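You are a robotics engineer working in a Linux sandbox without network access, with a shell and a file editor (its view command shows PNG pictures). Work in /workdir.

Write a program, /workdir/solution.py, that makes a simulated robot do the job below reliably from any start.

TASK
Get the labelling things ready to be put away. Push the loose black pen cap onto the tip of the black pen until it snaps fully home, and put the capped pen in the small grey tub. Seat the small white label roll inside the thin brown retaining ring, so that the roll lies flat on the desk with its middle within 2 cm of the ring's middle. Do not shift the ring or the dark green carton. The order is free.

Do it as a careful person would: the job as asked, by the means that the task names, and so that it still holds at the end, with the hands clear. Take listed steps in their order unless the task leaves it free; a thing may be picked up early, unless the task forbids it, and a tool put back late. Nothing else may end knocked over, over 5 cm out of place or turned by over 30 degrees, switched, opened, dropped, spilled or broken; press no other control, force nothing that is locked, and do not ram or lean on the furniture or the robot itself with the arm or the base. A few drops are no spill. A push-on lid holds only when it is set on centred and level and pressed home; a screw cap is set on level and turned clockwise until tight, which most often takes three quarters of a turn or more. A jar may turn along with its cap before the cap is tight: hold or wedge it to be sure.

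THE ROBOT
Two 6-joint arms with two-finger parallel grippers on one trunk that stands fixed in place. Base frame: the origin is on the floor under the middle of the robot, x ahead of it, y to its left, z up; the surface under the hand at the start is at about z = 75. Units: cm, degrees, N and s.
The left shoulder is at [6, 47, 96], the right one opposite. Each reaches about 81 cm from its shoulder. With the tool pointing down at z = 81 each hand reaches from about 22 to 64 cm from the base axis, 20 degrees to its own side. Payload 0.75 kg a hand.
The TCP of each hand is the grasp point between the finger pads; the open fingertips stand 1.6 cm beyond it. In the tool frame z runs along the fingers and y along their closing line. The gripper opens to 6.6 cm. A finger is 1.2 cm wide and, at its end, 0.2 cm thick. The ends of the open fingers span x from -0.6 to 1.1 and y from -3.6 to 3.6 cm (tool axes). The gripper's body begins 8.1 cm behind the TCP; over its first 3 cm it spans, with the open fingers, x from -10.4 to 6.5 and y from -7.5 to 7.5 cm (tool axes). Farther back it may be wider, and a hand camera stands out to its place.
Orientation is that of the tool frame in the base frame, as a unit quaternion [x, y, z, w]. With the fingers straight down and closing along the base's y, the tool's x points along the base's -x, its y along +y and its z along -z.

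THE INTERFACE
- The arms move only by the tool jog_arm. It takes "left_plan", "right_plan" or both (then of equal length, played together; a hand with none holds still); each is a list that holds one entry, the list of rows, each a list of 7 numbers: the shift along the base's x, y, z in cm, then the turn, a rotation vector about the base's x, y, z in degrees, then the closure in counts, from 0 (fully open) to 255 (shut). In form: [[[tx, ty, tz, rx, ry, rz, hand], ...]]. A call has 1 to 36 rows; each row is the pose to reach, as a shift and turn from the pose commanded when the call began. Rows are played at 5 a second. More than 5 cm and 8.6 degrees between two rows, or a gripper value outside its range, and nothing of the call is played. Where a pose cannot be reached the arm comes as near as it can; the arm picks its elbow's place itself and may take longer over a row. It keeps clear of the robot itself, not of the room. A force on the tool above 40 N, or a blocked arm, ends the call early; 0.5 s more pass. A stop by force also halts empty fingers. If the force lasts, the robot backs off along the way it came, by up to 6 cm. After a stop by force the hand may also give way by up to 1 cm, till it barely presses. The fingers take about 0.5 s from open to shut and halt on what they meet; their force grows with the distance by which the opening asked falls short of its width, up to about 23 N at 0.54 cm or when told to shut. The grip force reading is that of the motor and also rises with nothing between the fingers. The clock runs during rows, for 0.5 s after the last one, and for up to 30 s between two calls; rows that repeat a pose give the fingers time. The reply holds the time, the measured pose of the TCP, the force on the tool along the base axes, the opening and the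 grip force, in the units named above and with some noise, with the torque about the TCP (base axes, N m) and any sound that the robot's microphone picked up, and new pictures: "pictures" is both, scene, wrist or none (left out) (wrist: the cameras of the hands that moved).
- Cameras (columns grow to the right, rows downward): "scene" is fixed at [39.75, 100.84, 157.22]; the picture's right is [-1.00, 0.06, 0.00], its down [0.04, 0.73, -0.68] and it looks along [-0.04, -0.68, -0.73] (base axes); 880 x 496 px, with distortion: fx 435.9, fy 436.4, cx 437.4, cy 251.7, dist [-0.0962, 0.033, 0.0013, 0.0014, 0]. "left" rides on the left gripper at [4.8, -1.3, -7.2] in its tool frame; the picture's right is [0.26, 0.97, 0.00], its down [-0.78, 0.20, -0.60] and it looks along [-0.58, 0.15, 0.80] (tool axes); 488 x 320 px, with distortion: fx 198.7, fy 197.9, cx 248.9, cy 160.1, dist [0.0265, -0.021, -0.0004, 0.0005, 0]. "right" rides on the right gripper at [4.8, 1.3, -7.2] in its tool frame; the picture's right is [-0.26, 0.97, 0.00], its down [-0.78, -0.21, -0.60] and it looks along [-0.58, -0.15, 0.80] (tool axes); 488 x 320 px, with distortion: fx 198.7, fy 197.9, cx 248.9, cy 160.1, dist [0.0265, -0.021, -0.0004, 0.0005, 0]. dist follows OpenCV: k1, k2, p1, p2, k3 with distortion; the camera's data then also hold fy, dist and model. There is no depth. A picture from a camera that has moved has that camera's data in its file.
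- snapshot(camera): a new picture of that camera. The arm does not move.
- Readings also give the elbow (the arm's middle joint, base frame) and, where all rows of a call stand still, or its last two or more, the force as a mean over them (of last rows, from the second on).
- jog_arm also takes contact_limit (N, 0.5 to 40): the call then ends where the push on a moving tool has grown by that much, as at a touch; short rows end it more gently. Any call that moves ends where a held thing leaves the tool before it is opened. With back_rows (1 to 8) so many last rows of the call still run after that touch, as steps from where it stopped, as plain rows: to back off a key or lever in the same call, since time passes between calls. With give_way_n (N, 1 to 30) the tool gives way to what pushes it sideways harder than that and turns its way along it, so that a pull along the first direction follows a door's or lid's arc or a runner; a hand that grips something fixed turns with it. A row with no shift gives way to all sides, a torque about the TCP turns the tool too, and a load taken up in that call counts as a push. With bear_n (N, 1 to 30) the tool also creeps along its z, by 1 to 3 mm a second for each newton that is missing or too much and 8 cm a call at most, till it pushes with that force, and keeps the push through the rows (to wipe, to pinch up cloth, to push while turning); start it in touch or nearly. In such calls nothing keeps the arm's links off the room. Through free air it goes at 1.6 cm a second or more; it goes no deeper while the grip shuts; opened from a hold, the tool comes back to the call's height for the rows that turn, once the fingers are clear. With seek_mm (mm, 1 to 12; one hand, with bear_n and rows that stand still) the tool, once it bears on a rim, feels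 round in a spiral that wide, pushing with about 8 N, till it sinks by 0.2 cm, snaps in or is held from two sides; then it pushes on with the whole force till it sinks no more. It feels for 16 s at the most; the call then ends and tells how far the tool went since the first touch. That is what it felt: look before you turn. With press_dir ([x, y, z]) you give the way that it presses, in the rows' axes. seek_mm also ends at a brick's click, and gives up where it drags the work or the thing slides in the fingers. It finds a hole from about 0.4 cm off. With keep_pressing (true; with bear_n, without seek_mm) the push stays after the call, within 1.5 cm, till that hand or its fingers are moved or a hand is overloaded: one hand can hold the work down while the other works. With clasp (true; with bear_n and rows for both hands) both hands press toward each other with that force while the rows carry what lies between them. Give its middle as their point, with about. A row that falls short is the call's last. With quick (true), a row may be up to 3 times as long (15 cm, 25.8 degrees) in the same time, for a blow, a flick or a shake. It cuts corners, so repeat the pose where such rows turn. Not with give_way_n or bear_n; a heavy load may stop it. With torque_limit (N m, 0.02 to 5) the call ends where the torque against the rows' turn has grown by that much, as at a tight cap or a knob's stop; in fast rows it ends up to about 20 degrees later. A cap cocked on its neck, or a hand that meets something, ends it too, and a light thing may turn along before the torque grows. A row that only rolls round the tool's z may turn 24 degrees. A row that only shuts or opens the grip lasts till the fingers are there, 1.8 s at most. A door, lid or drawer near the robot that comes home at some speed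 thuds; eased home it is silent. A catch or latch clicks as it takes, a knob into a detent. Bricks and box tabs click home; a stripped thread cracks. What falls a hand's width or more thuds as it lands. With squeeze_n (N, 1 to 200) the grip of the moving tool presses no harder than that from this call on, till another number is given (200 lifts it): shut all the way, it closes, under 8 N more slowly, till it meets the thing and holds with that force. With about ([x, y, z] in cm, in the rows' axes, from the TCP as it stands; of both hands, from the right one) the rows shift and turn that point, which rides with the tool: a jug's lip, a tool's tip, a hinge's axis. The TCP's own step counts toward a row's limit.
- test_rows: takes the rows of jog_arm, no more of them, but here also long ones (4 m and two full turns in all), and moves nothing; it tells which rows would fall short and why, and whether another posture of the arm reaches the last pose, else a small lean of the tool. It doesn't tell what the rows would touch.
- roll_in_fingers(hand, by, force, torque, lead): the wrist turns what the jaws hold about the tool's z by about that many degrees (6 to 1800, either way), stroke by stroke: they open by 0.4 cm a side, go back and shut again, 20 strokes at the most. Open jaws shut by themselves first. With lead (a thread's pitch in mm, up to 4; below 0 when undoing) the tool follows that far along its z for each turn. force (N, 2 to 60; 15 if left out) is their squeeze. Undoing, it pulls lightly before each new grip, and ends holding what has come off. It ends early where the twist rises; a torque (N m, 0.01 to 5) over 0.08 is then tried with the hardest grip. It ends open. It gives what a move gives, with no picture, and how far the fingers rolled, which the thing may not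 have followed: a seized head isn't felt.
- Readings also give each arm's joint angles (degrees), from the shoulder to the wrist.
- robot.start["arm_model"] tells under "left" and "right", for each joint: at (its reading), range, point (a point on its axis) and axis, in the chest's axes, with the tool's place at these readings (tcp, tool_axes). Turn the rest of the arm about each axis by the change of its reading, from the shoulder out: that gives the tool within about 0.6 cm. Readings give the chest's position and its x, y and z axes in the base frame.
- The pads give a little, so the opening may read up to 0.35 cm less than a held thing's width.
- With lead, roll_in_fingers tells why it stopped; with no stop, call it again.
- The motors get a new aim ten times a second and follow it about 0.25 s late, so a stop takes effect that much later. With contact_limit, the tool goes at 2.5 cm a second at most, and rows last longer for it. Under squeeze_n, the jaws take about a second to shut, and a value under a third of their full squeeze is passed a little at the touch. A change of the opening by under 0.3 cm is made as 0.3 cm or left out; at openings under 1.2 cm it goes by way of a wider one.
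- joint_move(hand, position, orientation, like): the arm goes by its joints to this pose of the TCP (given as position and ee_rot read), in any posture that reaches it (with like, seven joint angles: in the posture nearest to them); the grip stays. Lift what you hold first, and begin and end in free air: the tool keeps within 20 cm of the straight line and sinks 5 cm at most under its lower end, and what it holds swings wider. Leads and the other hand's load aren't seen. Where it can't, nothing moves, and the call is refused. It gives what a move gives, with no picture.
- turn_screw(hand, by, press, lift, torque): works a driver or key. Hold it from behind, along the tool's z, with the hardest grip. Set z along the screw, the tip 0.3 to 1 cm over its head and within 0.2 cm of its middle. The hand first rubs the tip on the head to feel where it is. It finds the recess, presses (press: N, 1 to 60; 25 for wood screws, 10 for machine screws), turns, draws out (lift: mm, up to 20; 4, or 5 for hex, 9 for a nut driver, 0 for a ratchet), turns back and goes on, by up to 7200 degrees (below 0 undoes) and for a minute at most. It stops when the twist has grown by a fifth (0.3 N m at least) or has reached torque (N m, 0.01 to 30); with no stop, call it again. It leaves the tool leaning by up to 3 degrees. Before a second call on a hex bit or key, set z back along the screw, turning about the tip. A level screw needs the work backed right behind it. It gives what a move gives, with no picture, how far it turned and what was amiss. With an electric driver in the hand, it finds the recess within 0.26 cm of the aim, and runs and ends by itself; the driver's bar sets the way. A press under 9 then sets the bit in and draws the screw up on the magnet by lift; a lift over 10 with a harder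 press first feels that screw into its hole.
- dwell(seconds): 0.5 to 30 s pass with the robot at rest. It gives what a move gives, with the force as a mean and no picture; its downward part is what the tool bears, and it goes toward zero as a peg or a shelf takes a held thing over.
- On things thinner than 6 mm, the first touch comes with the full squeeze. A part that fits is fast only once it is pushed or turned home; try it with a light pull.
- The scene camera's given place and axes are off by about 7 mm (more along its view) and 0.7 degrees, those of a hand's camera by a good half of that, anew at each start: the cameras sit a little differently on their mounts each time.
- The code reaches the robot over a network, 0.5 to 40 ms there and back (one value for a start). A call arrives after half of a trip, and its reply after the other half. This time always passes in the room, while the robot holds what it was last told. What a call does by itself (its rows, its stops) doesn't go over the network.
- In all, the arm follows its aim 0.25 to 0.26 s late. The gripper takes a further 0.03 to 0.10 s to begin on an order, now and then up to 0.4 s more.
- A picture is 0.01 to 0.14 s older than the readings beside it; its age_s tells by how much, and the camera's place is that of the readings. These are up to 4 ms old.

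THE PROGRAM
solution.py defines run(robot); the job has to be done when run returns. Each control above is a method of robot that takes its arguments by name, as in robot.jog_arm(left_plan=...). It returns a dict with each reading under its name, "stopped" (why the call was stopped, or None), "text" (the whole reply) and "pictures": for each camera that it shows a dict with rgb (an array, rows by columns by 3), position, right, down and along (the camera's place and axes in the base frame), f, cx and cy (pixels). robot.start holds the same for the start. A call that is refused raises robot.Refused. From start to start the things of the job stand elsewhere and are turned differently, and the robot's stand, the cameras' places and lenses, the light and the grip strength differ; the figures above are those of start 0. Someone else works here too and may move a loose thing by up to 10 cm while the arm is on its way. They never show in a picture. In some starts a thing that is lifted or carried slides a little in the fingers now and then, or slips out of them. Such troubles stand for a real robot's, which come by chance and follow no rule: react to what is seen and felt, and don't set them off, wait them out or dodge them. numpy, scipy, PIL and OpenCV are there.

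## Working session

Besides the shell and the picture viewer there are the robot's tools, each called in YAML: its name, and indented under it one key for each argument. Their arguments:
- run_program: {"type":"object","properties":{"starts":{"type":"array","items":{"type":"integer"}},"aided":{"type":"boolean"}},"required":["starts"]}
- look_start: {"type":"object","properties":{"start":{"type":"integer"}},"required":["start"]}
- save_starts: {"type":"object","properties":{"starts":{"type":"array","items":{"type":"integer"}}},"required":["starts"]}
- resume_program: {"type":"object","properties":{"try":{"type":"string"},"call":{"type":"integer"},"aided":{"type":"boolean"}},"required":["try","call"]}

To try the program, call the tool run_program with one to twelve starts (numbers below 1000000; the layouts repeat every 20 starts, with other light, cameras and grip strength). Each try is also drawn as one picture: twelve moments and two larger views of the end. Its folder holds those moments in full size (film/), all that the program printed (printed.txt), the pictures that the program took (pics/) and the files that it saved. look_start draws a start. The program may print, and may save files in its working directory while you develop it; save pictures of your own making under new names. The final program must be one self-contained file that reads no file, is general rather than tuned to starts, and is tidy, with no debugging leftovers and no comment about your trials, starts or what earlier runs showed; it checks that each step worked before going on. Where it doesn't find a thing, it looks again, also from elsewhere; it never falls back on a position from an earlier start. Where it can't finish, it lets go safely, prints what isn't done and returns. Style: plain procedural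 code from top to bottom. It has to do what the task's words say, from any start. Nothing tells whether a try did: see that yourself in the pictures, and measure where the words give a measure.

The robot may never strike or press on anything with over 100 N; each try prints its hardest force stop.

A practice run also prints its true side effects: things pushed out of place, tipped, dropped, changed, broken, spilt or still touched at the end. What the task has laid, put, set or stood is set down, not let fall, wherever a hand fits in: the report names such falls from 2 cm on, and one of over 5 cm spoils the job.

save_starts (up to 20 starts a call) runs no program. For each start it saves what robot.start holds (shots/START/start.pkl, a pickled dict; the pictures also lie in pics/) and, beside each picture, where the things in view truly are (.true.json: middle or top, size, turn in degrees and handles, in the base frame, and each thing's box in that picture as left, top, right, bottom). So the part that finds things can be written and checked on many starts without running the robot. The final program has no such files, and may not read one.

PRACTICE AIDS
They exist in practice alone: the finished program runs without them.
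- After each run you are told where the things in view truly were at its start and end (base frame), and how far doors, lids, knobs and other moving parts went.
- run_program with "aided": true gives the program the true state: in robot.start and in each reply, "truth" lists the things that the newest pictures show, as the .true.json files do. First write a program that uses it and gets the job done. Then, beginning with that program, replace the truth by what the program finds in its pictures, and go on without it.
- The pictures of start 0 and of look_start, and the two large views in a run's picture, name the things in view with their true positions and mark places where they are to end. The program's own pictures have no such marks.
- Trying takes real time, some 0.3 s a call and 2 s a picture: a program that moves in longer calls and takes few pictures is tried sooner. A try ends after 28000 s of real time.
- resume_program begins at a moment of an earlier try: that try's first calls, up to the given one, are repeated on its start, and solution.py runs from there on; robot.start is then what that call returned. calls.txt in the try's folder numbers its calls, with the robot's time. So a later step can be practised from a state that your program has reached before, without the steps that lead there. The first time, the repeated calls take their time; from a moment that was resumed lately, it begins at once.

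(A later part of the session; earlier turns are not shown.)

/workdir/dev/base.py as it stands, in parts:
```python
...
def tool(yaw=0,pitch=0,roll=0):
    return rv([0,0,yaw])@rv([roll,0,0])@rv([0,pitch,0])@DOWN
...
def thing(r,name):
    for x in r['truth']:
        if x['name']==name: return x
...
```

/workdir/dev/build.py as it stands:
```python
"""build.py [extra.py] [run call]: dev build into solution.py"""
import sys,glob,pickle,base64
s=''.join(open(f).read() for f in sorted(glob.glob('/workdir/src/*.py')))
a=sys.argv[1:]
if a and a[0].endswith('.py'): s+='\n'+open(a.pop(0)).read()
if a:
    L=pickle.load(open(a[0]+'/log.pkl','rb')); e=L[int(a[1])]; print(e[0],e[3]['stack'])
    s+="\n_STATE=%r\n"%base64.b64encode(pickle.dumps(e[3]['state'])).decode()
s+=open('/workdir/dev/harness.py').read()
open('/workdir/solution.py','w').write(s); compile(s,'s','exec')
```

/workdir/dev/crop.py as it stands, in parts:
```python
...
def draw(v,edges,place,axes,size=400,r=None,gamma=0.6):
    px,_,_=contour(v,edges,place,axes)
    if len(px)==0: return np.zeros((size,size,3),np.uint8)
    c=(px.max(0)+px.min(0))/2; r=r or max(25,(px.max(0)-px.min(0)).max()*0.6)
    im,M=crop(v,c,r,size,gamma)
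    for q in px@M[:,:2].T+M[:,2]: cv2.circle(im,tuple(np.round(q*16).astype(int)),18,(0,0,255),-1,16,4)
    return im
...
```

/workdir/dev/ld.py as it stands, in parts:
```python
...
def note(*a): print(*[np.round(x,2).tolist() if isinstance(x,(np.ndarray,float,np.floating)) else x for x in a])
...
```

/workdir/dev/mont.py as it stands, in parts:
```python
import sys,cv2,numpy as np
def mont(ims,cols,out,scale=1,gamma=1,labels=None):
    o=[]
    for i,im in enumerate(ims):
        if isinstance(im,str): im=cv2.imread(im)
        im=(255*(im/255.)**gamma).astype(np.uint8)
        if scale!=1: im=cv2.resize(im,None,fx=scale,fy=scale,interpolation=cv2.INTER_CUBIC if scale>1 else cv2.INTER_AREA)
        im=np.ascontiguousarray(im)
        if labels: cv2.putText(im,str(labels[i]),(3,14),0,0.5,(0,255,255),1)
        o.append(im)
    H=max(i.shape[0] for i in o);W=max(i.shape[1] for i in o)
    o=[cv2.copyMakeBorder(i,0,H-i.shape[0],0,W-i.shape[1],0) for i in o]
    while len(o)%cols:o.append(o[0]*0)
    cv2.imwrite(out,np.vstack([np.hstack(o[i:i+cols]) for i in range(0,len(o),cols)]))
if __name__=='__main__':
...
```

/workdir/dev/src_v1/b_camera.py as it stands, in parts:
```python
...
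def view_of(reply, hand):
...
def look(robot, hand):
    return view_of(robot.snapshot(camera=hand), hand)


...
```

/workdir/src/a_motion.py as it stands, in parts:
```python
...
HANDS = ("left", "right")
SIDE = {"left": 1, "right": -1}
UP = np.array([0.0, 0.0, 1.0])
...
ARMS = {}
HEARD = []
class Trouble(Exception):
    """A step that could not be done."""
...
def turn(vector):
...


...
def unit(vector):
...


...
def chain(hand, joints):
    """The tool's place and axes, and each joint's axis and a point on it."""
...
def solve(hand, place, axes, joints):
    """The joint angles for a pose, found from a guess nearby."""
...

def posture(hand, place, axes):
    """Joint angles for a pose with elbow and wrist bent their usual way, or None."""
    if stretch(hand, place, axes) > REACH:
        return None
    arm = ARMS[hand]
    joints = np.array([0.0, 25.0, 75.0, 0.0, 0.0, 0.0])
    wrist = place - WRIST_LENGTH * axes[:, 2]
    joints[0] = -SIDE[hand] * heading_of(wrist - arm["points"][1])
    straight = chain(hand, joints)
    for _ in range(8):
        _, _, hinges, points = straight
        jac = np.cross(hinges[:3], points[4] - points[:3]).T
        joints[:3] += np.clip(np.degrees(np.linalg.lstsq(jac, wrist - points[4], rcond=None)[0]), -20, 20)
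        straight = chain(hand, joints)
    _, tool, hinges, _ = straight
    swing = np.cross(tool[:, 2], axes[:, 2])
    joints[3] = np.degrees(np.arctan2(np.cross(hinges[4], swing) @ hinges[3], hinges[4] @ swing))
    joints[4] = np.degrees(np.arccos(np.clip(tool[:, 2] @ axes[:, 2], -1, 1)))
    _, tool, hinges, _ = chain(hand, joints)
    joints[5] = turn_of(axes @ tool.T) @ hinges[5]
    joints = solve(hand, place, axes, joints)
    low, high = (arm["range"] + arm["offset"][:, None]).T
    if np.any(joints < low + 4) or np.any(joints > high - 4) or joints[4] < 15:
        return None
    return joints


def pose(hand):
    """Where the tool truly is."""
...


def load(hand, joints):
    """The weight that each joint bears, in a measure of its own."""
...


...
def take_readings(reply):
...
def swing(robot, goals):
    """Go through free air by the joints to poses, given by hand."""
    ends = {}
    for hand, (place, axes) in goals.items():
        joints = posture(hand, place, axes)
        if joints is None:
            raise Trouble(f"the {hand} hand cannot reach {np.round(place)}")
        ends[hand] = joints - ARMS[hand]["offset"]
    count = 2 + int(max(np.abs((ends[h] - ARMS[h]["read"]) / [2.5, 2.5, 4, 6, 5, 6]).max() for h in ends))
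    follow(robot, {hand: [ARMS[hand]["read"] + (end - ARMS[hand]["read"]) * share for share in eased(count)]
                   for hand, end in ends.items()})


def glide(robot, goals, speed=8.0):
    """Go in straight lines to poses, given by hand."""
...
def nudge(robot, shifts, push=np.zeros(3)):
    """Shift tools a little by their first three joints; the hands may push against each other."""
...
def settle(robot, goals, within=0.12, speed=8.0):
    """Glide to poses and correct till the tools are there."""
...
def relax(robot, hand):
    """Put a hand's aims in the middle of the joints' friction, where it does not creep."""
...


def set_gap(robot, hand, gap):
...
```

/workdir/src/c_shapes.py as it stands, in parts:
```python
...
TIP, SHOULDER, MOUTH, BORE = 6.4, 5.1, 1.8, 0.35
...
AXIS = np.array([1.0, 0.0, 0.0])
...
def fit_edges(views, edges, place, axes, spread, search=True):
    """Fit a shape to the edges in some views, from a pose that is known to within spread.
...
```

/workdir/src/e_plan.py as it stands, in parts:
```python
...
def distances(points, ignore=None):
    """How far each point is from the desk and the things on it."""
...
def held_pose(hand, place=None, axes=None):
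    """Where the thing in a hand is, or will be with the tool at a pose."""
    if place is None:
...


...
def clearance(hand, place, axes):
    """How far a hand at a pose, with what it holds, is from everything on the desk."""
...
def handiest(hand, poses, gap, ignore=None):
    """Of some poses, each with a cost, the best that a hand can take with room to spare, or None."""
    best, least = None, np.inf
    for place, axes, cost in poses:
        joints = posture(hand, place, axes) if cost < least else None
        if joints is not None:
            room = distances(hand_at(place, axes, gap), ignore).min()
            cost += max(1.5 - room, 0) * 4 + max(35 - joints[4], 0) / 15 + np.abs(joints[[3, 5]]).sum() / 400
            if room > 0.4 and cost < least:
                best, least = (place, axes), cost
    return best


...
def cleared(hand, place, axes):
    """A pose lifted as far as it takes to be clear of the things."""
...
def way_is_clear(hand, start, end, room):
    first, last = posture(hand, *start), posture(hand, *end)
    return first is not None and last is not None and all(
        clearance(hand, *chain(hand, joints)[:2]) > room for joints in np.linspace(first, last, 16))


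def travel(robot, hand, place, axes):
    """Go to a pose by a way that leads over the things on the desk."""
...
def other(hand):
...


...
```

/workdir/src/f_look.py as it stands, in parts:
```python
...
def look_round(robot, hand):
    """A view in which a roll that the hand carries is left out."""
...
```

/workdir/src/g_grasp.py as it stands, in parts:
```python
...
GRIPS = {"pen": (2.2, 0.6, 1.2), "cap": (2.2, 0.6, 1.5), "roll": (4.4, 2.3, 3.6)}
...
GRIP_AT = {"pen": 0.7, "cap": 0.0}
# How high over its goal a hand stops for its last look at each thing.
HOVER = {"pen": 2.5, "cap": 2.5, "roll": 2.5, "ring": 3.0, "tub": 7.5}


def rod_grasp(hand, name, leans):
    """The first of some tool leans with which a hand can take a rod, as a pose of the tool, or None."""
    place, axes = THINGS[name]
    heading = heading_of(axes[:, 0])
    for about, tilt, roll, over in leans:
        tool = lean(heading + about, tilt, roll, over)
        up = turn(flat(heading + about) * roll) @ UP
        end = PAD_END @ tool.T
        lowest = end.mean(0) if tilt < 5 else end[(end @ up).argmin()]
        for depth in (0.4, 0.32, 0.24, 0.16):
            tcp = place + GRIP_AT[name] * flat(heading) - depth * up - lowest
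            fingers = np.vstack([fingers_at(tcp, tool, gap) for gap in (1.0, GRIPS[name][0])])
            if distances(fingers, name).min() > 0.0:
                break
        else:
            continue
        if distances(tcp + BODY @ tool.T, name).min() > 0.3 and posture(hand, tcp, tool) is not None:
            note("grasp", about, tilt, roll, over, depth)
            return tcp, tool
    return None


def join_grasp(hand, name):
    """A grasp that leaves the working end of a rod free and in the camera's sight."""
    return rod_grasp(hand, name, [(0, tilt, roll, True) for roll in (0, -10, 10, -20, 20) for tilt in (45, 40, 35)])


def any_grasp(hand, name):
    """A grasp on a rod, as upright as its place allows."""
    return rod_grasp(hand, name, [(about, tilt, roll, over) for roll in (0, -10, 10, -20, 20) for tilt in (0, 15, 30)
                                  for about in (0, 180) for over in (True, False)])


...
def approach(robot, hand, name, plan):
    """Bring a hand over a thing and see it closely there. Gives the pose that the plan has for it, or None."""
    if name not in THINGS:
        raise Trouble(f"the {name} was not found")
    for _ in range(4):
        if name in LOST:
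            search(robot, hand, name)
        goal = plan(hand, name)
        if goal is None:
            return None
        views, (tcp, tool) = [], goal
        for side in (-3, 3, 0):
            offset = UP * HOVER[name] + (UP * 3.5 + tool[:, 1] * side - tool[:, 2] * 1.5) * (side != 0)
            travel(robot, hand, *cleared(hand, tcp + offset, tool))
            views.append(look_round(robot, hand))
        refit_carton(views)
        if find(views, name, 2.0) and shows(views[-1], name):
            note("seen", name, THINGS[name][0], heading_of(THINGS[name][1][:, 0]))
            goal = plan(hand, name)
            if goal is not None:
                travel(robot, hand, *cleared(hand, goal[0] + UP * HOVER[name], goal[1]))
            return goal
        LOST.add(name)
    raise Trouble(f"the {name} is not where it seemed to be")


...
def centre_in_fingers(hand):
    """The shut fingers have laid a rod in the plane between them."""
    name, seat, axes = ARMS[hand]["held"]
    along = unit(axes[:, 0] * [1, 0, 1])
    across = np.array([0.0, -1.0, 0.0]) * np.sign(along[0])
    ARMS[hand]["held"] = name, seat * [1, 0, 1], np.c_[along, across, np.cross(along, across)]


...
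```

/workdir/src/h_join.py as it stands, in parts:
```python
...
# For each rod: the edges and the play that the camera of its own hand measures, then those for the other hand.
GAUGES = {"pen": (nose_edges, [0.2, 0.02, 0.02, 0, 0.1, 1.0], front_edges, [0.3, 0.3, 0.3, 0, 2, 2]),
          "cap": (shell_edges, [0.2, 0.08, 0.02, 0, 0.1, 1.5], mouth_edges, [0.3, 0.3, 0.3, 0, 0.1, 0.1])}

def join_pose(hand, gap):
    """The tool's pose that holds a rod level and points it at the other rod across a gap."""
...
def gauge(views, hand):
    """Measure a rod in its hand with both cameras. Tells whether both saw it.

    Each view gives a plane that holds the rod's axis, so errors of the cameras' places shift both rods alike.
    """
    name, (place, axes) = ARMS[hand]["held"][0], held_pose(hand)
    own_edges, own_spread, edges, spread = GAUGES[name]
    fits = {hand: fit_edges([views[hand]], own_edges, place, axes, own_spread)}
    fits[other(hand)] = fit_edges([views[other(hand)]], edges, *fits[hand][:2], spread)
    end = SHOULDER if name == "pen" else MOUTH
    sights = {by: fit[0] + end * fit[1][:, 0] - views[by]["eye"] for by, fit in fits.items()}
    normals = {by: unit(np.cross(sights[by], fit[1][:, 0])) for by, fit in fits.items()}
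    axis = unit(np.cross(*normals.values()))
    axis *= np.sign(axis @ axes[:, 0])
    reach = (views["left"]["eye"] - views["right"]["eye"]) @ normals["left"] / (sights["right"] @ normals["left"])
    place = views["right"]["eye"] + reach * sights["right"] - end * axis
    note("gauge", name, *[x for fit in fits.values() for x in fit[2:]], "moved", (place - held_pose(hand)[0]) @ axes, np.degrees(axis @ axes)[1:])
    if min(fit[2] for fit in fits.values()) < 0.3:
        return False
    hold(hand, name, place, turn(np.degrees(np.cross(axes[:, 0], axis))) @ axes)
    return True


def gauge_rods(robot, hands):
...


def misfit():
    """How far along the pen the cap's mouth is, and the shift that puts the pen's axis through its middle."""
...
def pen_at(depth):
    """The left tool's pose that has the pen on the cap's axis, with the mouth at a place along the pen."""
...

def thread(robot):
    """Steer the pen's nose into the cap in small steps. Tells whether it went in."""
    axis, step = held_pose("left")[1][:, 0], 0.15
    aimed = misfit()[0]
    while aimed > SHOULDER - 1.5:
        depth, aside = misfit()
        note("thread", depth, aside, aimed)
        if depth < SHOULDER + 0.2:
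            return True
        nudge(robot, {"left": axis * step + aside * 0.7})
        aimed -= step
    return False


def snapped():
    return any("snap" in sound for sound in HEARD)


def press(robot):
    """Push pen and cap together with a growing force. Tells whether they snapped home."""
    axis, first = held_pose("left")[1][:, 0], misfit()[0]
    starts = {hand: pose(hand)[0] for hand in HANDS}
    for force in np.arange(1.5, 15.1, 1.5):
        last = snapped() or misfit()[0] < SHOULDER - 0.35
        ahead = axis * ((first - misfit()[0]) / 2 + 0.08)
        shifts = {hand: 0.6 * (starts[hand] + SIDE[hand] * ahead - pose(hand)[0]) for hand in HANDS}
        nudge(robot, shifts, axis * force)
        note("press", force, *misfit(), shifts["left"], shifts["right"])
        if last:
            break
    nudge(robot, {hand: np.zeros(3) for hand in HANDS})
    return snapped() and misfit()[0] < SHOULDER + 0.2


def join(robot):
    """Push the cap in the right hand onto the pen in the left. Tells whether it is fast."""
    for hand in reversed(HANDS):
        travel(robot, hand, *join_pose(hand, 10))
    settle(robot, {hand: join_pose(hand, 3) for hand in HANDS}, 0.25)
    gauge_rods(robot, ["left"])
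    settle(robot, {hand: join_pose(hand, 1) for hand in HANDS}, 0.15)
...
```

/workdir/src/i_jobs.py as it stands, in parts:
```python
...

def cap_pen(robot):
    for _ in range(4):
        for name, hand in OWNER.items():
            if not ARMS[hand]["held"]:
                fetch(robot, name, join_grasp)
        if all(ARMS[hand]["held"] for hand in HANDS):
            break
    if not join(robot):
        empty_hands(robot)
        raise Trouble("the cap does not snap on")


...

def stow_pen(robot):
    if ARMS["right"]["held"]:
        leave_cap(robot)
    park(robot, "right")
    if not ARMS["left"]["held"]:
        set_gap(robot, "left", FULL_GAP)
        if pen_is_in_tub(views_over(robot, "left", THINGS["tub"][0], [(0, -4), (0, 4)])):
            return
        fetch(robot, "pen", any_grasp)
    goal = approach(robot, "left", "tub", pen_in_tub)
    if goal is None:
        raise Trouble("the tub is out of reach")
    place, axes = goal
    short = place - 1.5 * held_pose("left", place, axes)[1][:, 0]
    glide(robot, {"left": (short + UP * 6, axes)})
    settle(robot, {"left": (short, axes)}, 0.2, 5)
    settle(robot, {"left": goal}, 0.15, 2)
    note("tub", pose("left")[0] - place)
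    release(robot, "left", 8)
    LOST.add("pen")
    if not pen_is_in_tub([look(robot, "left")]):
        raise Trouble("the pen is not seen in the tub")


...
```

View /workdir/v/a.png

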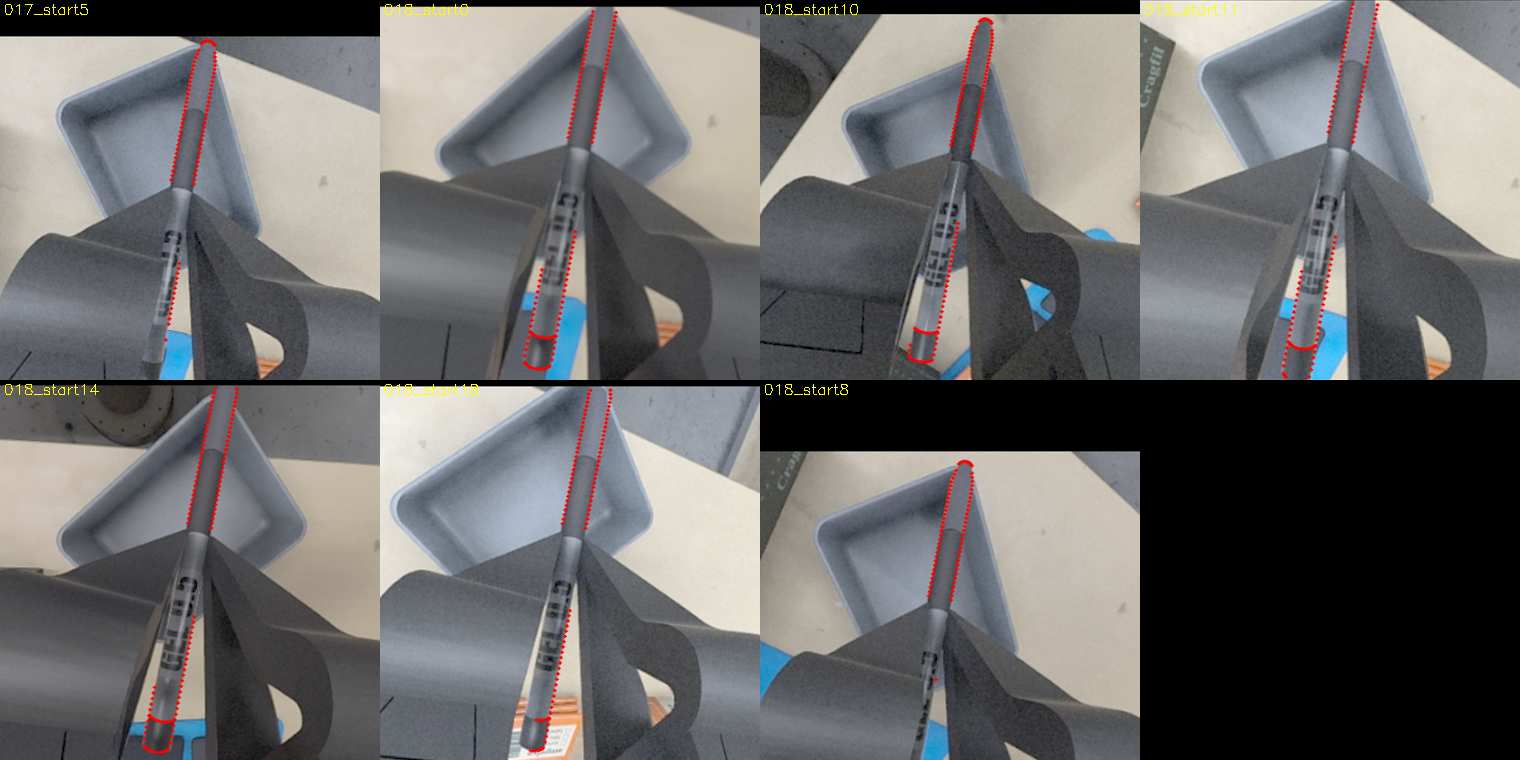

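```bash
cd /workdir && cp -r src dev/src_v2 && python3 - <<'EOF'
import re
def sub(f,a,b):
    s=open(f).read(); assert s.count(a)==1,(f,a,s.count(a)); open(f,'w').write(s.replace(a,b))
f='src/a_motion.py'
sub(f,'''def posture(hand, place, axes):
    """Joint angles for a pose with elbow and wrist bent their usual way, or None."""''','''def posture(hand, place, axes, margin=10.0):
    """Joint angles for a pose, with elbow and wrist bent their usual way and some play left, or None."""''')
sub(f,'''    low, high = (arm["range"] + arm["offset"][:, None]).T
    if np.any(joints < low + 4) or np.any(joints > high - 4) or joints[4] < 15:
        return None
    return joints
''','''    low, high = arm["range"].T
    read = joints - arm["offset"]
    if np.any(read < low + margin) or np.any(read > high - margin) or read[4] < 5 + margin:
        return None
    return joints
''')
sub(f,"joints = posture(hand, place, axes)\n        if joints is None:","joints = posture(hand, place, axes, 2)\n        if joints is None:")
f='src/e_plan.py'
sub(f,'''    first, last = posture(hand, *start), posture(hand, *end)
    return first is not None and last is not None and all(
        clearance(hand, *chain(hand, joints)[:2]) > room for joints in np.linspace(first, last, 16))
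''','''    first, last = solve(hand, *start, ARMS[hand]["read"] + ARMS[hand]["offset"]), posture(hand, *end, 2)
    return last is not None and all(clearance(hand, *chain(hand, joints)[:2]) > room
                                    for joints in np.linspace(first, last, 16))
''')
sub(f,'''            cost += max(1.5 - room, 0) * 4 + max(35 - joints[4], 0) / 15 + np.abs(joints[[3, 5]]).sum() / 400
''','''            cost += (max(1.5 - room, 0) * 4 + max(35 - joints[4], 0) / 15 + max(abs(joints[5]) - 140, 0) / 15
                     + np.abs(joints[[3, 5]]).sum() / 400)
''')
f='src/g_grasp.py'
sub(f,'''# How high over its goal a hand stops for its last look at each thing.
HOVER = {"pen": 2.5, "cap": 2.5, "roll": 2.5, "ring": 3.0, "tub": 7.5}
''','''# How high over its goal, and how far short of it, a hand stops for its last look at each thing.
HOVER = {"pen": (2.5, 0), "cap": (2.5, 0), "roll": (2.5, 0), "ring": (3.0, 0), "tub": (7.5, 3)}
ROLLS = (0, -5, 5, -10, 10, -15, 15, -20, 20)
''')
sub(f,'''for gap in (1.0, GRIPS[name][0])])
            if distances(fingers, name).min() > 0.0:''','''for gap in np.linspace(1, GRIPS[name][0], 5)])
            if distances(fingers, name).min() > (0.08 if roll else 0.0):''')
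sub(f,"for roll in (0, -10, 10, -20, 20) for tilt in (45, 40, 35)])","for roll in ROLLS for tilt in (45, 40, 35)])")
sub(f,'''for roll in (0, -10, 10, -20, 20) for tilt in (0, 15, 30)
''','''for roll in ROLLS for tilt in (0, 15, 30)
''')
sub(f,'''        views, (tcp, tool) = [], goal
        for side in (-3, 3, 0):
            offset = UP * HOVER[name] + (UP * 3.5 + tool[:, 1] * side - tool[:, 2] * 1.5) * (side != 0)
            travel(robot, hand, *cleared(hand, tcp + offset, tool))
            views.append(look_round(robot, hand))
''','''        views, (tcp, tool) = [], goal
        hover = tcp + UP * height - unit(tool[:, 2] * [1, 1, 0]) * short
        for side in (-3, 3, 0):
            stop = cleared(hand, hover + (UP * 3.5 + tool[:, 1] * side - tool[:, 2] * 1.5) * (side != 0), tool)
            if not side or posture(hand, *stop, 2) is not None:
                travel(robot, hand, *stop)
                views.append(look_round(robot, hand))
''')
sub(f,'''        raise Trouble(f"the {name} was not found")
    for _ in range(4):''','''        raise Trouble(f"the {name} was not found")
    height, short = HOVER[name]
    for _ in range(4):''')
sub(f,"goal[0] + UP * HOVER[name], goal[1]","goal[0] + UP * height, goal[1]")
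f='src/h_join.py'
sub(f,'''"cap": (shell_edges, [0.2, 0.08, 0.02, 0, 0.1, 1.5], mouth_edges, [0.3, 0.3, 0.3, 0, 0.1, 0.1])}''','''"cap": (shell_edges, [0.3, 0.08, 0.3, 0, 0.1, 1.0], mouth_edges, [0.3, 0.3, 0.3, 0, 0.1, 0.1])}''')
EOF
cd dev && cat > an30.py <<'EOF'
from crop import *
import ld
ims=[];names=[]
for run in sys.argv[1:]:
    L=pickle.load(open(run+'/log.pkl','rb'))
    idx=[i for i,l in enumerate(L) if l[0]=='snapshot' and l[1]['camera']=='right' and 'gauge_rods' in l[3]['stack']]
    ARMS.update(L[idx[0]][3]['state'][0]); held={h:ARMS[h]['held'] for h in HANDS}; print(run)
    for k,i in enumerate(idx[:7]):
        ARMS.update(L[i][3]['state'][0])
        for h in HANDS: ARMS[h]['held']=held[h]
        views={L[j][1]['camera']:view_of(L[j][2],L[j][1]['camera']) for j in (i-1,i)}
        if k==0:
            p,a=held_pose('left'); gauge(views,'left'); p,a=held_pose('left')
            print('   negative',fit_edges([views['right']],shell_edges,p+a[:,0]*(SHOULDER+MOUTH),a@turn(UP*180),[0.3,0.3,0.3,0,2,2])[2:])
        else:
            nn=ld.note; ld.note=lambda *a:None; gauge(views,'left'); ld.note=nn; gauge(views,'right')
        held={h:ARMS[h]['held'] for h in HANDS}
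    for i in [i for i,l in enumerate(L) if l[0]=='snapshot' and 'leave_cap' in l[3]['stack']]:
        ARMS.update(L[i][3]['state'][0]); v=view_of(L[i][2],'right'); p,a=held_pose('left'); p=p+a[:,0]*(SHOULDER+MOUTH)
        f=fit_edges([v],shell_edges,p,a@turn(UP*180),[0.3,0.3,0.3,0,2,2]); print('   positive',f[2:],(f[0]-p)@a)
        ims.append(draw(v,shell_edges,f[0],f[1],300,60,0.5)); names.append(run[8:])
mont(ims,4,'/workdir/v/a.png',1,1,names)
EOF
python3 an30.py ../runs/017_start5 ../runs/018_start* | sed 's/np.float64//g' | grep -v "gauge pen"
```

```text
../runs/017_start5
   negative ((0.40208733198823216), 61)
gauge cap 0.63 33 0.89 24 moved [-0.18, -0.15, 0.15] [-0.27, 0.0]
gauge cap 0.66 33 0.92 24 moved [0.0, -0.04, 0.02] [0.68, 0.0]
../runs/018_start0
   negative ((0.36449678974277266), 60)
gauge cap 0.57 27 0.86 23 moved [-0.21, -0.07, 0.22] [0.31, 0.0]
gauge cap 0.67 27 0.88 24 moved [-0.02, -0.0, 0.02] [0.5, 0.0]
   positive ((0.5823566648639336), 58) [-0.    0.03 -0.13]
../runs/018_start10
   negative ((0.3997161216492326), 60)
gauge cap 0.66 31 0.9 24 moved [-0.16, -0.03, 0.42] [-0.07, 0.0]
gauge cap 0.67 31 0.9 24 moved [-0.05, -0.01, 0.09] [-0.01, 0.0]
   positive ((0.8014317472185548), 60) [-0.1   0.16 -0.03]
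../runs/018_start11
   negative ((0.2330787888996488), 59)
gauge cap 0.69 31 0.75 24 moved [-0.11, -0.03, 0.13] [-0.23, 0.0]
gauge cap 0.7 30 0.8 24 moved [0.01, 0.01, -0.01] [0.09, 0.0]
   positive ((0.6622851533792994), 60) [ 0.08  0.06 -0.04]
../runs/018_start14
   negative ((0.30140013613029765), 60)
gauge cap 0.6 32 0.91 24 moved [-0.2, -0.13, 0.41] [0.03, 0.0]
gauge cap 0.61 32 0.92 24 moved [0.01, -0.01, -0.02] [0.05, 0.0]
   positive ((0.558309127314376), 60) [-0.08  0.11 -0.06]
../runs/018_start18
   negative ((0.3621683674747575), 60)
gauge cap 0.74 34 0.87 24 moved [-0.23, -0.04, 0.44] [0.49, 0.0]
gauge cap 0.67 36 0.88 24 moved [0.36, -0.02, 0.03] [-0.04, 0.0]
   positive ((0.6089543515035272), 60) [-0.08  0.23 -0.08]
../runs/018_start8
   negative ((0.37147000924041296), 60)
gauge cap 0.62 31 0.92 24 moved [-0.36, -0.08, 0.5] [0.19, 0.0]
gauge cap 0.66 31 0.75 24 moved [0.02, -0.01, -0.04] [0.18, 0.0]
gauge cap 0.64 32 0.94 24 moved [-0.03, -0.01, 0.06] [0.01, 0.0]
gauge cap 0.65 32 0.92 24 moved [0.08, 0.02, -0.13] [0.12, 0.0]
gauge cap 0.67 32 0.82 24 moved [-0.04, 0.0, -0.06] [0.52, 0.0]
gauge cap 0.63 31 0.92 24 moved [-0.02, -0.02, 0.03] [0.5, 0.0]
   positive ((0.6456679118545302), 60) [-0.01  0.1  -0.05]
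```

View /workdir/v/a.png

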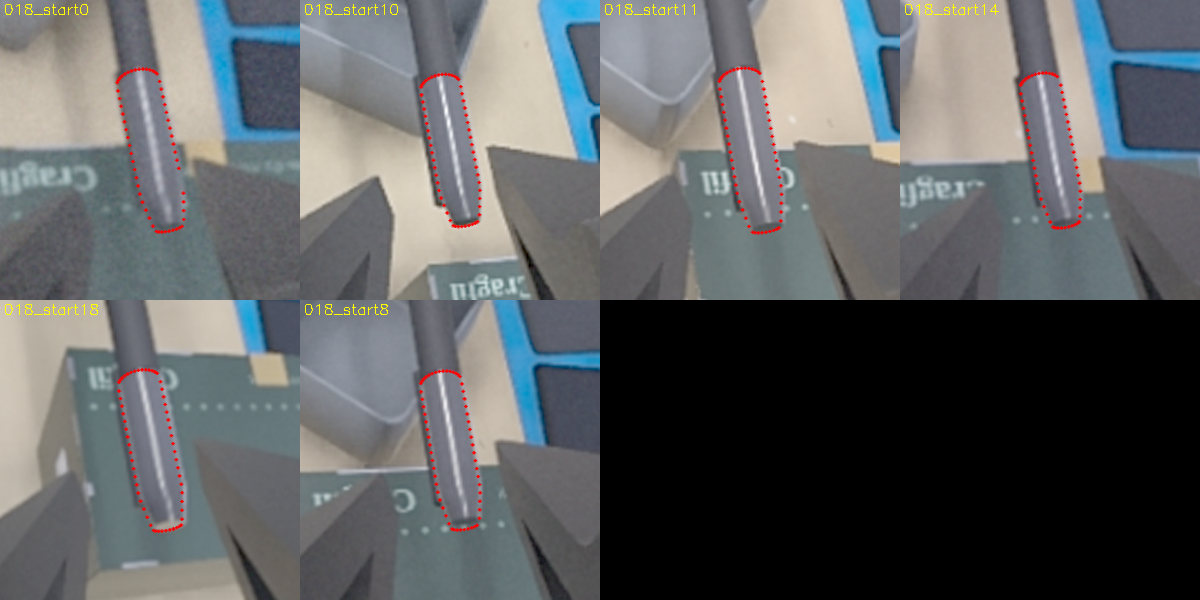

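```bash
cd /workdir && python3 - <<'EOF'
def sub(f,a,b):
    s=open(f).read(); assert s.count(a)==1,(f,a,s.count(a)); open(f,'w').write(s.replace(a,b))
f='src/h_join.py'
s=open(f).read()
s=s[:s.index('def thread(robot)')]+'''def thread(robot):
    """Steer the pen's nose into the cap in small steps; where it catches on the rim, feel round for the way.

    Tells whether it went in.
    """
    axes, aimed, stalls = held_pose("left")[1], misfit()[0], 0
    while stalls < 14 and misfit()[0] > SHOULDER + 0.2:
        depth, aside = misfit()
        note("thread", depth, aside, aimed, stalls)
        step = 0.15
        if depth - aimed > 0.42:
            stalls, step = stalls + 1, 0.0
            aside = aside + axes @ turn(AXIS * 60 * stalls) @ UP * min(0.1 * stalls, 0.4)
        nudge(robot, {"left": axes[:, 0] * step + aside * 0.7})
        aimed -= step
    depth, aside = misfit()
    return depth < SHOULDER + 0.8 and np.linalg.norm(aside) < 0.5


def snapped():
    """Whether the cap was heard to snap on, and not to pop off since."""
    sounds = " ".join(HEARD)
    return sounds.rfind("snap") > sounds.rfind("pop")


def press(robot):
    """Push pen and cap together with a growing force till they snap, or slide in the fingers."""
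    axis, first = held_pose("left")[1][:, 0], misfit()[0]
    starts = {hand: pose(hand)[0] for hand in HANDS}
    for force in np.arange(1.5, 12.1, 1.5):
        if snapped() or misfit()[0] < SHOULDER - 0.6:
            break
        ahead = axis * ((first - misfit()[0]) / 2 + 0.08)
        shifts = {hand: 0.6 * (starts[hand] + SIDE[hand] * ahead - pose(hand)[0]) for hand in HANDS}
        nudge(robot, shifts, axis * force)
        note("press", force, *misfit())
    nudge(robot, {hand: np.zeros(3) for hand in HANDS})


def join(robot):
    """Push the cap in the right hand onto the pen in the left. Tells whether it snapped home."""
    for hand in reversed(HANDS):
        travel(robot, hand, *join_pose(hand, 10))
    settle(robot, {hand: join_pose(hand, 3) for hand in HANDS}, 0.25)
    gauge_rods(robot, ["left"])
    settle(robot, {hand: join_pose(hand, 1) for hand in HANDS}, 0.15)
    for _ in range(4):
        relax(robot, "right")
        for depth in (TIP + 0.7, TIP + 0.4):
            seen = gauge_rods(robot, HANDS)
            settle(robot, {"left": pen_at(depth)}, 0.1, 3)
        if not seen:
            break
        if thread(robot):
            press(robot)
        if snapped():
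            return True
        look(robot, "right")
        for hand in HANDS:
            relax(robot, hand)
        glide(robot, {"left": pen_at(TIP + 1.0)}, 2)
        note("back", *misfit())
    glide(robot, {hand: join_pose(hand, 10) for hand in HANDS})
    return False


def leave_cap(robot):
    """Take the right hand off the cap, which the pen now carries."""
    for hand in HANDS:
        relax(robot, hand)
    ARMS["right"]["held"] = None
    set_gap(robot, "right", GRIPS["cap"][0])
    place, axes = pose("right")
    glide(robot, {"right": (place - axes[:, 2] * 3, axes)}, 4)
    glide(robot, {"right": (place - axes[:, 2] * 3 - [0, 6, 0], axes)})
'''
open(f,'w').write(s)
sub(f,'''GAUGES = {"pen": (nose_edges, [0.2, 0.02, 0.02, 0, 0.1, 1.0], front_edges, [0.3, 0.3, 0.3, 0, 2, 2]),
          "cap": (shell_edges, [0.3, 0.08, 0.3, 0, 0.1, 1.0], mouth_edges''','''GAUGES = {"pen": (nose_edges, [0.3, 0.03, 0.02, 0, 0.1, 1.0], front_edges, [0.3, 0.3, 0.3, 0, 2, 2]),
          "cap": (shell_edges, [0.3, 0.08, 0.02, 0, 0.1, 1.0], mouth_edges''')
sub(f,'''    fits = {hand: fit_edges([views[hand]], own_edges, place, axes, own_spread)}
    fits[other(hand)] = fit_edges([views[other(hand)]], edges, *fits[hand][:2], spread)
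''','''    (tcp, tool), (_, seat, seat_axes) = pose(hand), ARMS[hand]["taken"]
    fits = {hand: fit_edges([views[hand]], own_edges, tcp + tool @ seat, tool @ seat_axes, own_spread),
            other(hand): fit_edges([views[other(hand)]], edges, place, axes, spread)}
''')
sub('src/g_grasp.py','''    ARMS[hand]["held"] = name, seat * [1, 0, 1]''','''    ARMS[hand]["held"] = ARMS[hand]["taken"] = name, seat * [1, 0, 1]''')
f='src/i_jobs.py'
sub(f,'''def cap_pen(robot):
    for _ in range(4):''','''def cap_pen(robot):
    if snapped():
        return
    for _ in range(4):''')
sub(f,'''def stow_pen(robot):
    if ARMS["right"]["held"]:''','''def stow_pen(robot):
    cap_pen(robot)
    if ARMS["right"]["held"]:''')
EOF
cd dev && cat > an30.py <<'EOF'
from crop import *
import ld
for run in sys.argv[1:]:
    L=pickle.load(open(run+'/log.pkl','rb'))
    idx=[i for i,l in enumerate(L) if l[0]=='snapshot' and l[1]['camera']=='right' and 'gauge_rods' in l[3]['stack']]
    ARMS.update(L[idx[0]][3]['state'][0]); held={h:ARMS[h]['held'] for h in HANDS}; taken=dict(held); print(run)
    for k,i in enumerate(idx[:5]):
        ARMS.update(L[i][3]['state'][0])
        for h in HANDS: ARMS[h]['held']=held[h]; ARMS[h]['taken']=taken[h]
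        views={L[j][1]['camera']:view_of(L[j][2],L[j][1]['camera']) for j in (i-1,i)}
        gauge(views,'left')
        if k: gauge(views,'right')
        held={h:ARMS[h]['held'] for h in HANDS}
    j=[i for i,l in enumerate(L) if 'heard: snap' in l[2].get('text','')][0]
    ARMS.update(L[j][3]['state'][0]); take_readings(L[j][2]); old=misfit()
    for h in HANDS: ARMS[h]['held']=held[h]
    note('at snap',*misfit(),'old',*old)
EOF
python3 an30.py ../runs/017_start5 ../runs/018_start* | sed 's/np.float64//g'
```

```text
../runs/017_start5
gauge pen 0.51 51 0.77 60 moved [0.05, 0.02, 0.17] [-0.76, 0.08]
gauge pen 0.57 51 0.74 86 moved [-0.0, 0.0, 0.02] [-0.2, -0.52]
gauge cap 0.55 33 0.89 24 moved [-0.18, -0.14, 0.15] [-0.33, -0.01]
gauge pen 0.53 51 0.74 86 moved [0.0, 0.0, 0.01] [0.15, -0.15]
gauge cap 0.54 32 0.92 24 moved [-0.0, -0.0, 0.02] [-0.07, 0.0]
at snap 5.14 [-0.03, 0.0, 0.13] old 5.13 [-0.0, 0.0, 0.11]
../runs/018_start0
gauge pen 0.53 50 0.61 40 moved [-0.23, 0.02, 0.19] [-0.45, 1.15]
gauge pen 0.61 50 0.67 66 moved [-0.08, 0.01, 0.07] [-0.46, -0.83]
gauge cap 0.6 27 0.81 23 moved [-0.21, -0.07, 0.22] [0.36, -0.01]
gauge pen 0.62 50 0.68 68 moved [-0.01, 0.0, 0.05] [0.04, -0.25]
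gauge cap 0.61 27 0.88 24 moved [-0.03, 0.0, 0.01] [0.08, -0.01]
at snap 5.11 [-0.03, -0.0, -0.04] old 5.09 [-0.06, -0.0, -0.06]
../runs/018_start10
gauge pen 0.59 51 0.75 49 moved [-0.26, 0.02, 0.14] [-0.14, -0.02]
gauge pen 0.59 51 0.74 78 moved [0.1, -0.0, 0.03] [-0.35, -0.57]
gauge cap 0.64 31 0.89 24 moved [-0.17, -0.03, 0.42] [-0.05, 0.0]
gauge pen 0.6 51 0.71 81 moved [0.04, -0.0, -0.0] [-0.25, 0.03]
gauge cap 0.65 32 0.9 24 moved [-0.06, -0.02, 0.09] [0.03, -0.0]
at snap 5.15 [-0.01, 0.0, 0.15] old 5.05 [-0.01, 0.0, 0.15]
../runs/018_start11
gauge pen 0.6 50 0.76 39 moved [-0.33, 0.02, 0.21] [0.6, 1.02]
gauge pen 0.64 50 0.57 64 moved [0.01, 0.02, 0.24] [-0.66, -2.09]
gauge cap 0.66 31 0.78 24 moved [-0.12, -0.03, 0.13] [-0.28, 0.02]
gauge pen 0.66 50 0.59 69 moved [-0.02, 0.0, 0.04] [0.15, -0.55]
gauge cap 0.68 30 0.79 24 moved [0.01, 0.01, -0.01] [0.07, -0.01]
at snap 5.16 [-0.02, -0.0, -0.09] old 5.16 [-0.01, -0.0, -0.08]
../runs/018_start14
gauge pen 0.59 51 0.73 46 moved [-0.08, -0.01, -0.05] [-0.05, -0.24]
gauge pen 0.52 51 0.78 86 moved [-0.08, 0.01, 0.08] [-0.47, -0.8]
gauge cap 0.6 32 0.91 24 moved [-0.21, -0.13, 0.43] [-0.18, 0.0]
gauge pen 0.52 51 0.78 69 moved [0.02, 0.0, 0.01] [0.19, -0.19]
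gauge cap 0.59 32 0.91 24 moved [0.03, 0.01, -0.07] [-0.0, 0.0]
at snap 5.04 [-0.02, -0.0, -0.05] old 5.03 [-0.03, -0.0, -0.06]
../runs/018_start18
gauge pen 0.52 51 0.75 48 moved [0.45, 0.03, 0.32] [-1.08, -0.07]
gauge pen 0.58 51 0.8 75 moved [-0.02, 0.0, 0.05] [-0.01, -0.2]
gauge cap 0.74 34 0.8 24 moved [-0.23, -0.04, 0.43] [0.4, 0.01]
gauge pen 0.6 51 0.8 72 moved [-0.03, -0.0, -0.02] [-0.17, 0.14]
gauge cap 0.73 34 0.88 24 moved [-0.01, 0.01, 0.02] [0.03, -0.0]
at snap 5.09 [-0.02, -0.0, -0.1] old 4.95 [-0.05, -0.0, -0.08]
../runs/018_start8
gauge pen 0.45 51 0.67 44 moved [0.3, -0.01, 0.0] [-0.87, -1.03]
gauge pen 0.52 51 0.65 72 moved [-0.1, -0.01, -0.1] [-0.04, -0.0]
gauge cap 0.64 31 0.92 24 moved [-0.36, -0.07, 0.5] [0.14, 0.01]
gauge pen 0.47 51 0.69 64 moved [-0.1, 0.0, -0.02] [1.74, 0.06]
gauge cap 0.64 31 0.88 24 moved [-0.01, -0.01, 0.01] [-0.01, -0.0]
gauge pen 0.64 51 0.71 81 moved [0.08, -0.02, -0.02] [-1.54, 0.58]
gauge cap 0.65 32 0.96 24 moved [0.01, -0.01, -0.02] [-0.03, 0.0]
gauge pen 0.66 51 0.69 64 moved [0.04, 0.01, 0.05] [0.0, -0.17]
gauge cap 0.64 32 0.92 24 moved [0.06, 0.02, -0.1] [0.08, -0.01]
at snap 4.52 [0.09, 0.01, 0.26] old 4.32 [-0.04, 0.0, 0.14]
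```

```bash
cd /workdir && cat dev/t6.py | head -20; cat > dev/t7.py <<'EOF'
def run(robot):
    take_readings(robot.start)
    for h in HANDS: ARMS[h]['taken']=ARMS[h]['held']
    gauge_rods(robot, ["left"])
    settle(robot, {hand: join_pose(hand, 1) for hand in HANDS}, 0.15)
    for k,(r,ang) in enumerate([(0.2,0),(0.2,90),(0.2,180),(0.2,270),(0.3,45),(0.3,225),(0.45,135),(0,0)]):
        relax(robot, "right")
        for depth in (TIP + 0.7, TIP + 0.4):
            seen = gauge_rods(robot, HANDS)
            if depth < TIP+0.5:
                n,s,a=ARMS['right']['held']; ARMS['right']['held']=n,s+a@turn(AXIS*ang)@UP*r,a
            settle(robot, {"left": pen_at(depth)}, 0.1, 3)
        ok=thread(robot)
        note("RESULT",r,ang,ok,*misfit(),snapped())
        look(robot,"right")
        if snapped(): break
        for hand in HANDS: relax(robot, hand)
        glide(robot, {"left": pen_at(TIP + 1.0)}, 2)
        note("back", *misfit())
EOF
grep -n "" runs/018_start10/calls.txt | sed -n 62,66p | cut -c1-100; python3 dev/build.py dev/t7.py runs/018_start10 63
```

```text
def run(robot):
    set_up(robot)
    survey(robot)
    for _ in range(4):
        try:
            for hand,name in (('left','pen'),('right','cap')):
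                if not ARMS[hand]['held']: assert take(robot,hand,name,join_grasp)
            join(robot); break
        except Trouble as t: note('TROUBLE',t); print(t)
    stow_pen(robot,'left')
    seat_roll(robot)
    park(robot,'right'); robot.snapshot(camera='scene')
62:62 119.5 s jog_arm
63:63 120.7 s jog_arm
64:64 120.7 s snapshot
65:65 120.7 s snapshot
66:66 121.5 s jog_arm
jog_arm ['attempt', 'cap_pen', 'join', 'settle', 'glide', 'follow', 'play']
```

resume_program:
  try: "018_start10"
  call: 63
  aided: true

```text
start 10: the program crashed; ended at 123 s after 4 calls; force stops 0; side effects: pen/cap is still touched; picture: runs/019_start10/film.png
truly, at the start (base frame, cm): gel pen middle [57.0, -0.8, 85.8], turned -90.0 degrees; desk waste tub middle [46.5, 18.0, 78.0], turned -118.0 degrees; small label roll middle [58.0, -28.2, 76.8], turned 114.0 degrees; bare desk strip top [47.7, 8.0, 75.0], turned -90.0 degrees; pen cap middle [52.7, -8.5, 85.7], turned 0.0 degrees; brown rubber band middle [42.1, -39.5, 75.1], turned -89.0 degrees; sealed cragfil carton middle [53.0, -5.0, 80.1], turned -90.0 degrees; tester switch middle [69.4, -29.6, 78.9], turned to -12.0 degrees (shut -12.0, open 12.0); sponge middle [67.0, -45.0, 76.6]; test key middle [74.8, -29.6, 78.8], slid to -0.0 (shut 0.0, open 0.2); bare phone screen middle [71.2, 8.5, 75.4], turned -93.0 degrees
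truly, at the end (base frame, cm): gel pen middle [42.8, 9.8, 94.6], turned -162.0 degrees; desk waste tub middle [46.5, 18.0, 78.0], turned -118.0 degrees; small label roll middle [58.0, -28.2, 76.8], turned 114.0 degrees; bare desk strip top [47.7, 8.0, 75.0], turned -90.0 degrees; pen cap middle [43.8, 3.6, 92.7], turned 7.0 degrees; sealed cragfil carton middle [53.1, -5.3, 80.1], turned -91.0 degrees; bare phone screen middle [71.2, 8.5, 75.4], turned -93.0 degrees; lot h pouch middle [72.1, -1.8, 75.6]; silicone work mat middle [72.5, 8.0, 75.1], turned -89.0 degrees; protective film middle [71.9, 17.5, 75.6], its own corners [[63.4, 20.4, 75.6], [63.9, 13.5, 75.6], [79.6, 14.6, 75.6], [79.1, 21.5, 75.6]], 100% lying open; filmed phone screen middle [71.5, 17.5, 75.4], turned -86.0 degrees; contact bar middle [79.2, -11.8, 85.2], turned to 110.0 degrees (shut 0.0, open 110.0); lot k pouch middle [72.1, 32.4, 77.2]; lot k pouch middle [71.9, 32.4, 76.3]; lot k pouch middle [71.7, 32.4, 75.4]; tester switch middle [69.4, -29.6, 78.9], turned to -12.0 degrees (shut -12.0, open 12.0)
truly, parts that move: tester switch turns from -12 (shut) to 12 (open) degrees: -12 at the start, -12 to -12 on the way, -12 at the end; test key slides from 0 (shut) to 2 (open) mm: -0 at the start, -0 to -0 on the way, -0 at the end; near dust flap of the y-series carton turns from 0 (shut) to 150 (open) degrees: 142 at the start, 142 to 142 on the way, 142 at the end; y-series carton tuck flap turns from 4 (shut) to 90 (open) degrees: 18 at the start, 18 to 18 on the way, 18 at the end; y-series carton lid turns from 0 (shut) to 175 (open) degrees: 100 at the start, 100 to 100 on the way, 100 at the end; contact bar turns from 0 (shut) to 110 (open) degrees: 110 at the start, 110 to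 110 on the way, 110 at the end
Traceback (most recent call last):
  File "solution.py", line 1674, in run
    try: _run(_Rec(robot))
         ~~~~^^^^^^^^^^^^^
  File "solution.py", line 1633, in run
    settle(robot, {hand: join_pose(hand, 1) for hand in HANDS}, 0.15)
    ~~~~~~^^^^^^^^^^^^^^^^^^^^^^^^^^^^^^^^^^^^^^^^^^^^^^^^^^^^^^^^^^^
  File "solution.py", line 282, in settle
    glide(robot, goals, speed)
    ~~~~~^^^^^^^^^^^^^^^^^^^^^
  File "solution.py", line 261, in glide
    follow(robot, paths)
    ~~~~~~^^^^^^^^^^^^^^
  File "solution.py", line 224, in follow
    play(robot, {hand: rows[first:first + 36] for hand, rows in aims.items()})
    ~~~~^^^^^^^^^^^^^^^^^^^^^^^^^^^^^^^^^^^^^^^^^^^^^^^^^^^^^^^^^^^^^^^^^^^^^^
  File "solution.py", line 198, in play
    raise Trouble(f"the {lose(hand)} slipped out of the fingers")
<run_path>.Trouble: the pen slipped out of the fingers
```

```bash
cd /workdir/dev && cat ../runs/019_start10/notes.txt | cut -c1-200 | head; python3 - <<'EOF'
from ld import *
L=pickle.load(open('../runs/019_start10/log.pkl','rb'))
for l in L:
    print(l[0],l[3]['stack'][-3:]); print(l[2]['text'][:1200] if l[0]=='jog_arm' else '')
    print([ (x['name'],x['centre'],x.get('yaw'),x.get('tilt')) for x in l[2].get('truth') or [] if 'pen' in x['name']])
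    if l[0]=='jog_arm': print(np.array(l[1]['left_plan'][0]))
EOF
ls ../runs/019_start10 ../runs/019_start10/pics; cat ../runs/019_start10/calls.txt | tail -8
```

```text
2 gauge pen 0.56 51 0.75 49 moved [-0.16, 0.02, 0.14] [0.11, 0.07]
3 REPLY jog_arm settle/glide/follow/play None ['heard: snap']
4 REPLY jog_arm settle/glide/follow/play stopped in row 3 (left hand): the held thing left the tool; the commanded pose is now the measured one []
4 Traceback (most recent call last):
  File "solution.py", line 1674, in run
    try: _run(_Rec(robot))
         ~~~~^^^^^^^^^^^^^
  File "solution.py", line 1633, in run
    settle(robot, {hand: join_pose(hand, 1) for hand in HANDS}, 0.15)
    ~~~~~~^^^^^^^^^^^^^^^^^^^^^^^^^^^^^^^^^^^^^^^^^^^^^^^^^^^^^^^^^^^
start []

[('gel pen', [43.2, 10.9, 94.4], 179.0, 90), ('pen cap', [42.9, -0.4, 94.6], 1.0, 91)]
snapshot ['gauge_rods', 'look']

[('gel pen', [43.2, 10.9, 94.3], 179.0, 90), ('pen cap', [42.9, -0.4, 94.6], 1.0, 91)]
snapshot ['gauge_rods', 'look']

[('gel pen', [43.2, 10.9, 94.3], 179.0, 90), ('pen cap', [42.9, -0.4, 94.6], 1.0, 91)]
jog_arm ['glide', 'follow', 'play']
time: 121.9
left_position: [46.01, 8.76, 94.81]
left_ee_rot: [0.701, -0.477, -0.037, 0.529]
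left_wrist_force: [-22.1, 29.9, 0.9]
left_wrist_torque: [0.15, 0.0, -0.13]
left_finger_gap: 0.86
left_grip_force: 32.8
left_joint angles: [25.3, 51.7, 0.0, 50.6, 61.8, 96.0, 133.0]
left_elbow: [30.6, 35.41, 109.92]
right_position: [44.12, 1.98, 92.4]
right_ee_rot: [0.55, 0.731, 0.393, -0.09]
right_wrist_force: [-13.6, -32.9, 0.5]
right_wrist_torque: [0.29, -0.24, -0.57]
right_finger_gap: 1.09
right_grip_force: 32.8
right_joint angles: [47.9, 31.3, 0.0, 83.7, 36.3, 23.0, 93.4]
right_elbow: [19.89, -31.7, 118.5]
left joints allow a turn about the tool's z of: [300.0, -40.0]
right joints allow a turn about the tool's z of: [80.0, -270.0]
chest position: [-0.0, 0.01, 96.0]
chest axes: [[1.0, 0.0, 0.0], [0.0, 1.0, 0.0], [0.0, 0.0, 1.0]]
heard: snap
[('gel pen', [44.6, 8.7, 93.7], -154.0, 99), ('pen cap', [44.9, 2.2, 92.5], 14.0, 103)]
[[  0.05  -2.37  -0.14   0.4   -0.09   0.17 255.  ]
 [ -0.07  -4.77  -0.25   0.69  -0.11   0.35 255.  ]]
jog_arm ['glide', 'follow', 'play']
time: 123.2
left_position: [44.91, 6.8, 95.63]
left_ee_rot: [0.686, -0.488, -0.034, 0.539]
left_wrist_force: [-11.2, 4.4, -1.6]
left_wrist_torque: [0.0, -0.14, 0.25]
left_finger_gap: 0.0
left_grip_force: 25.8
left_joint angles: [27.4, 52.0, 0.0, 49.3, 63.5, 95.6, 133.0]
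left_elbow: [30.2, 34.4, 109.79]
right_position: [43.13, 3.5, 92.61]
right_ee_rot: [0.54, 0.737, 0.396, -0.093]
right_wrist_force: [-10.9, -9.2, -1.4]
right_wrist_torque: [0.21, -0.19, -0.16]
right_finger_gap: 0.9
right_grip_force: 33.3
right_joint angles: [49.6, 32.1, 0.0, 82.2, 35.1, 22.9, 94.6]
right_elbow: [19.6, -30.99, 118.29]
left joints allow a turn about the tool's z of: [300.0, -40.0]
right joints allow a turn about the tool's z of: [80.0, -270.0]
chest position: [-0.0, 0.01, 96.0]
chest axes: [[1.0, 0.0, 0.0], [0.0, 1.0, 0.0], [0.0, 0.0, 1.0]]
stopped in row 3 (left hand): the held thing left the tool; the commanded pose is now the measured one
[('gel pen', [42.8, 9.8, 94.6], -162.0, 106), ('pen cap', [43.8, 3.6, 92.7], 7.0, 106)]
[[  1.01  -0.3    1.84  -0.16  -1.71   1.21 255.  ]
 [  0.28   0.33   2.07  -0.96  -1.59   0.27 255.  ]
 [ -0.16   0.71   2.21  -1.42  -1.52  -0.28 255.  ]]
../runs/019_start10:
calls.txt
film
film.png
log.pkl
notes.txt
pics
printed.txt
solution.py

../runs/019_start10/pics:
078_left.json
078_left.png
079_right.json
079_right.png
60 113.0 s jog_arm
61 115.6 s jog_arm
62 119.5 s jog_arm
63 120.7 s jog_arm
64 120.7 s snapshot
65 120.8 s snapshot
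66 121.9 s jog_arm
67 123.2 s jog_arm
```

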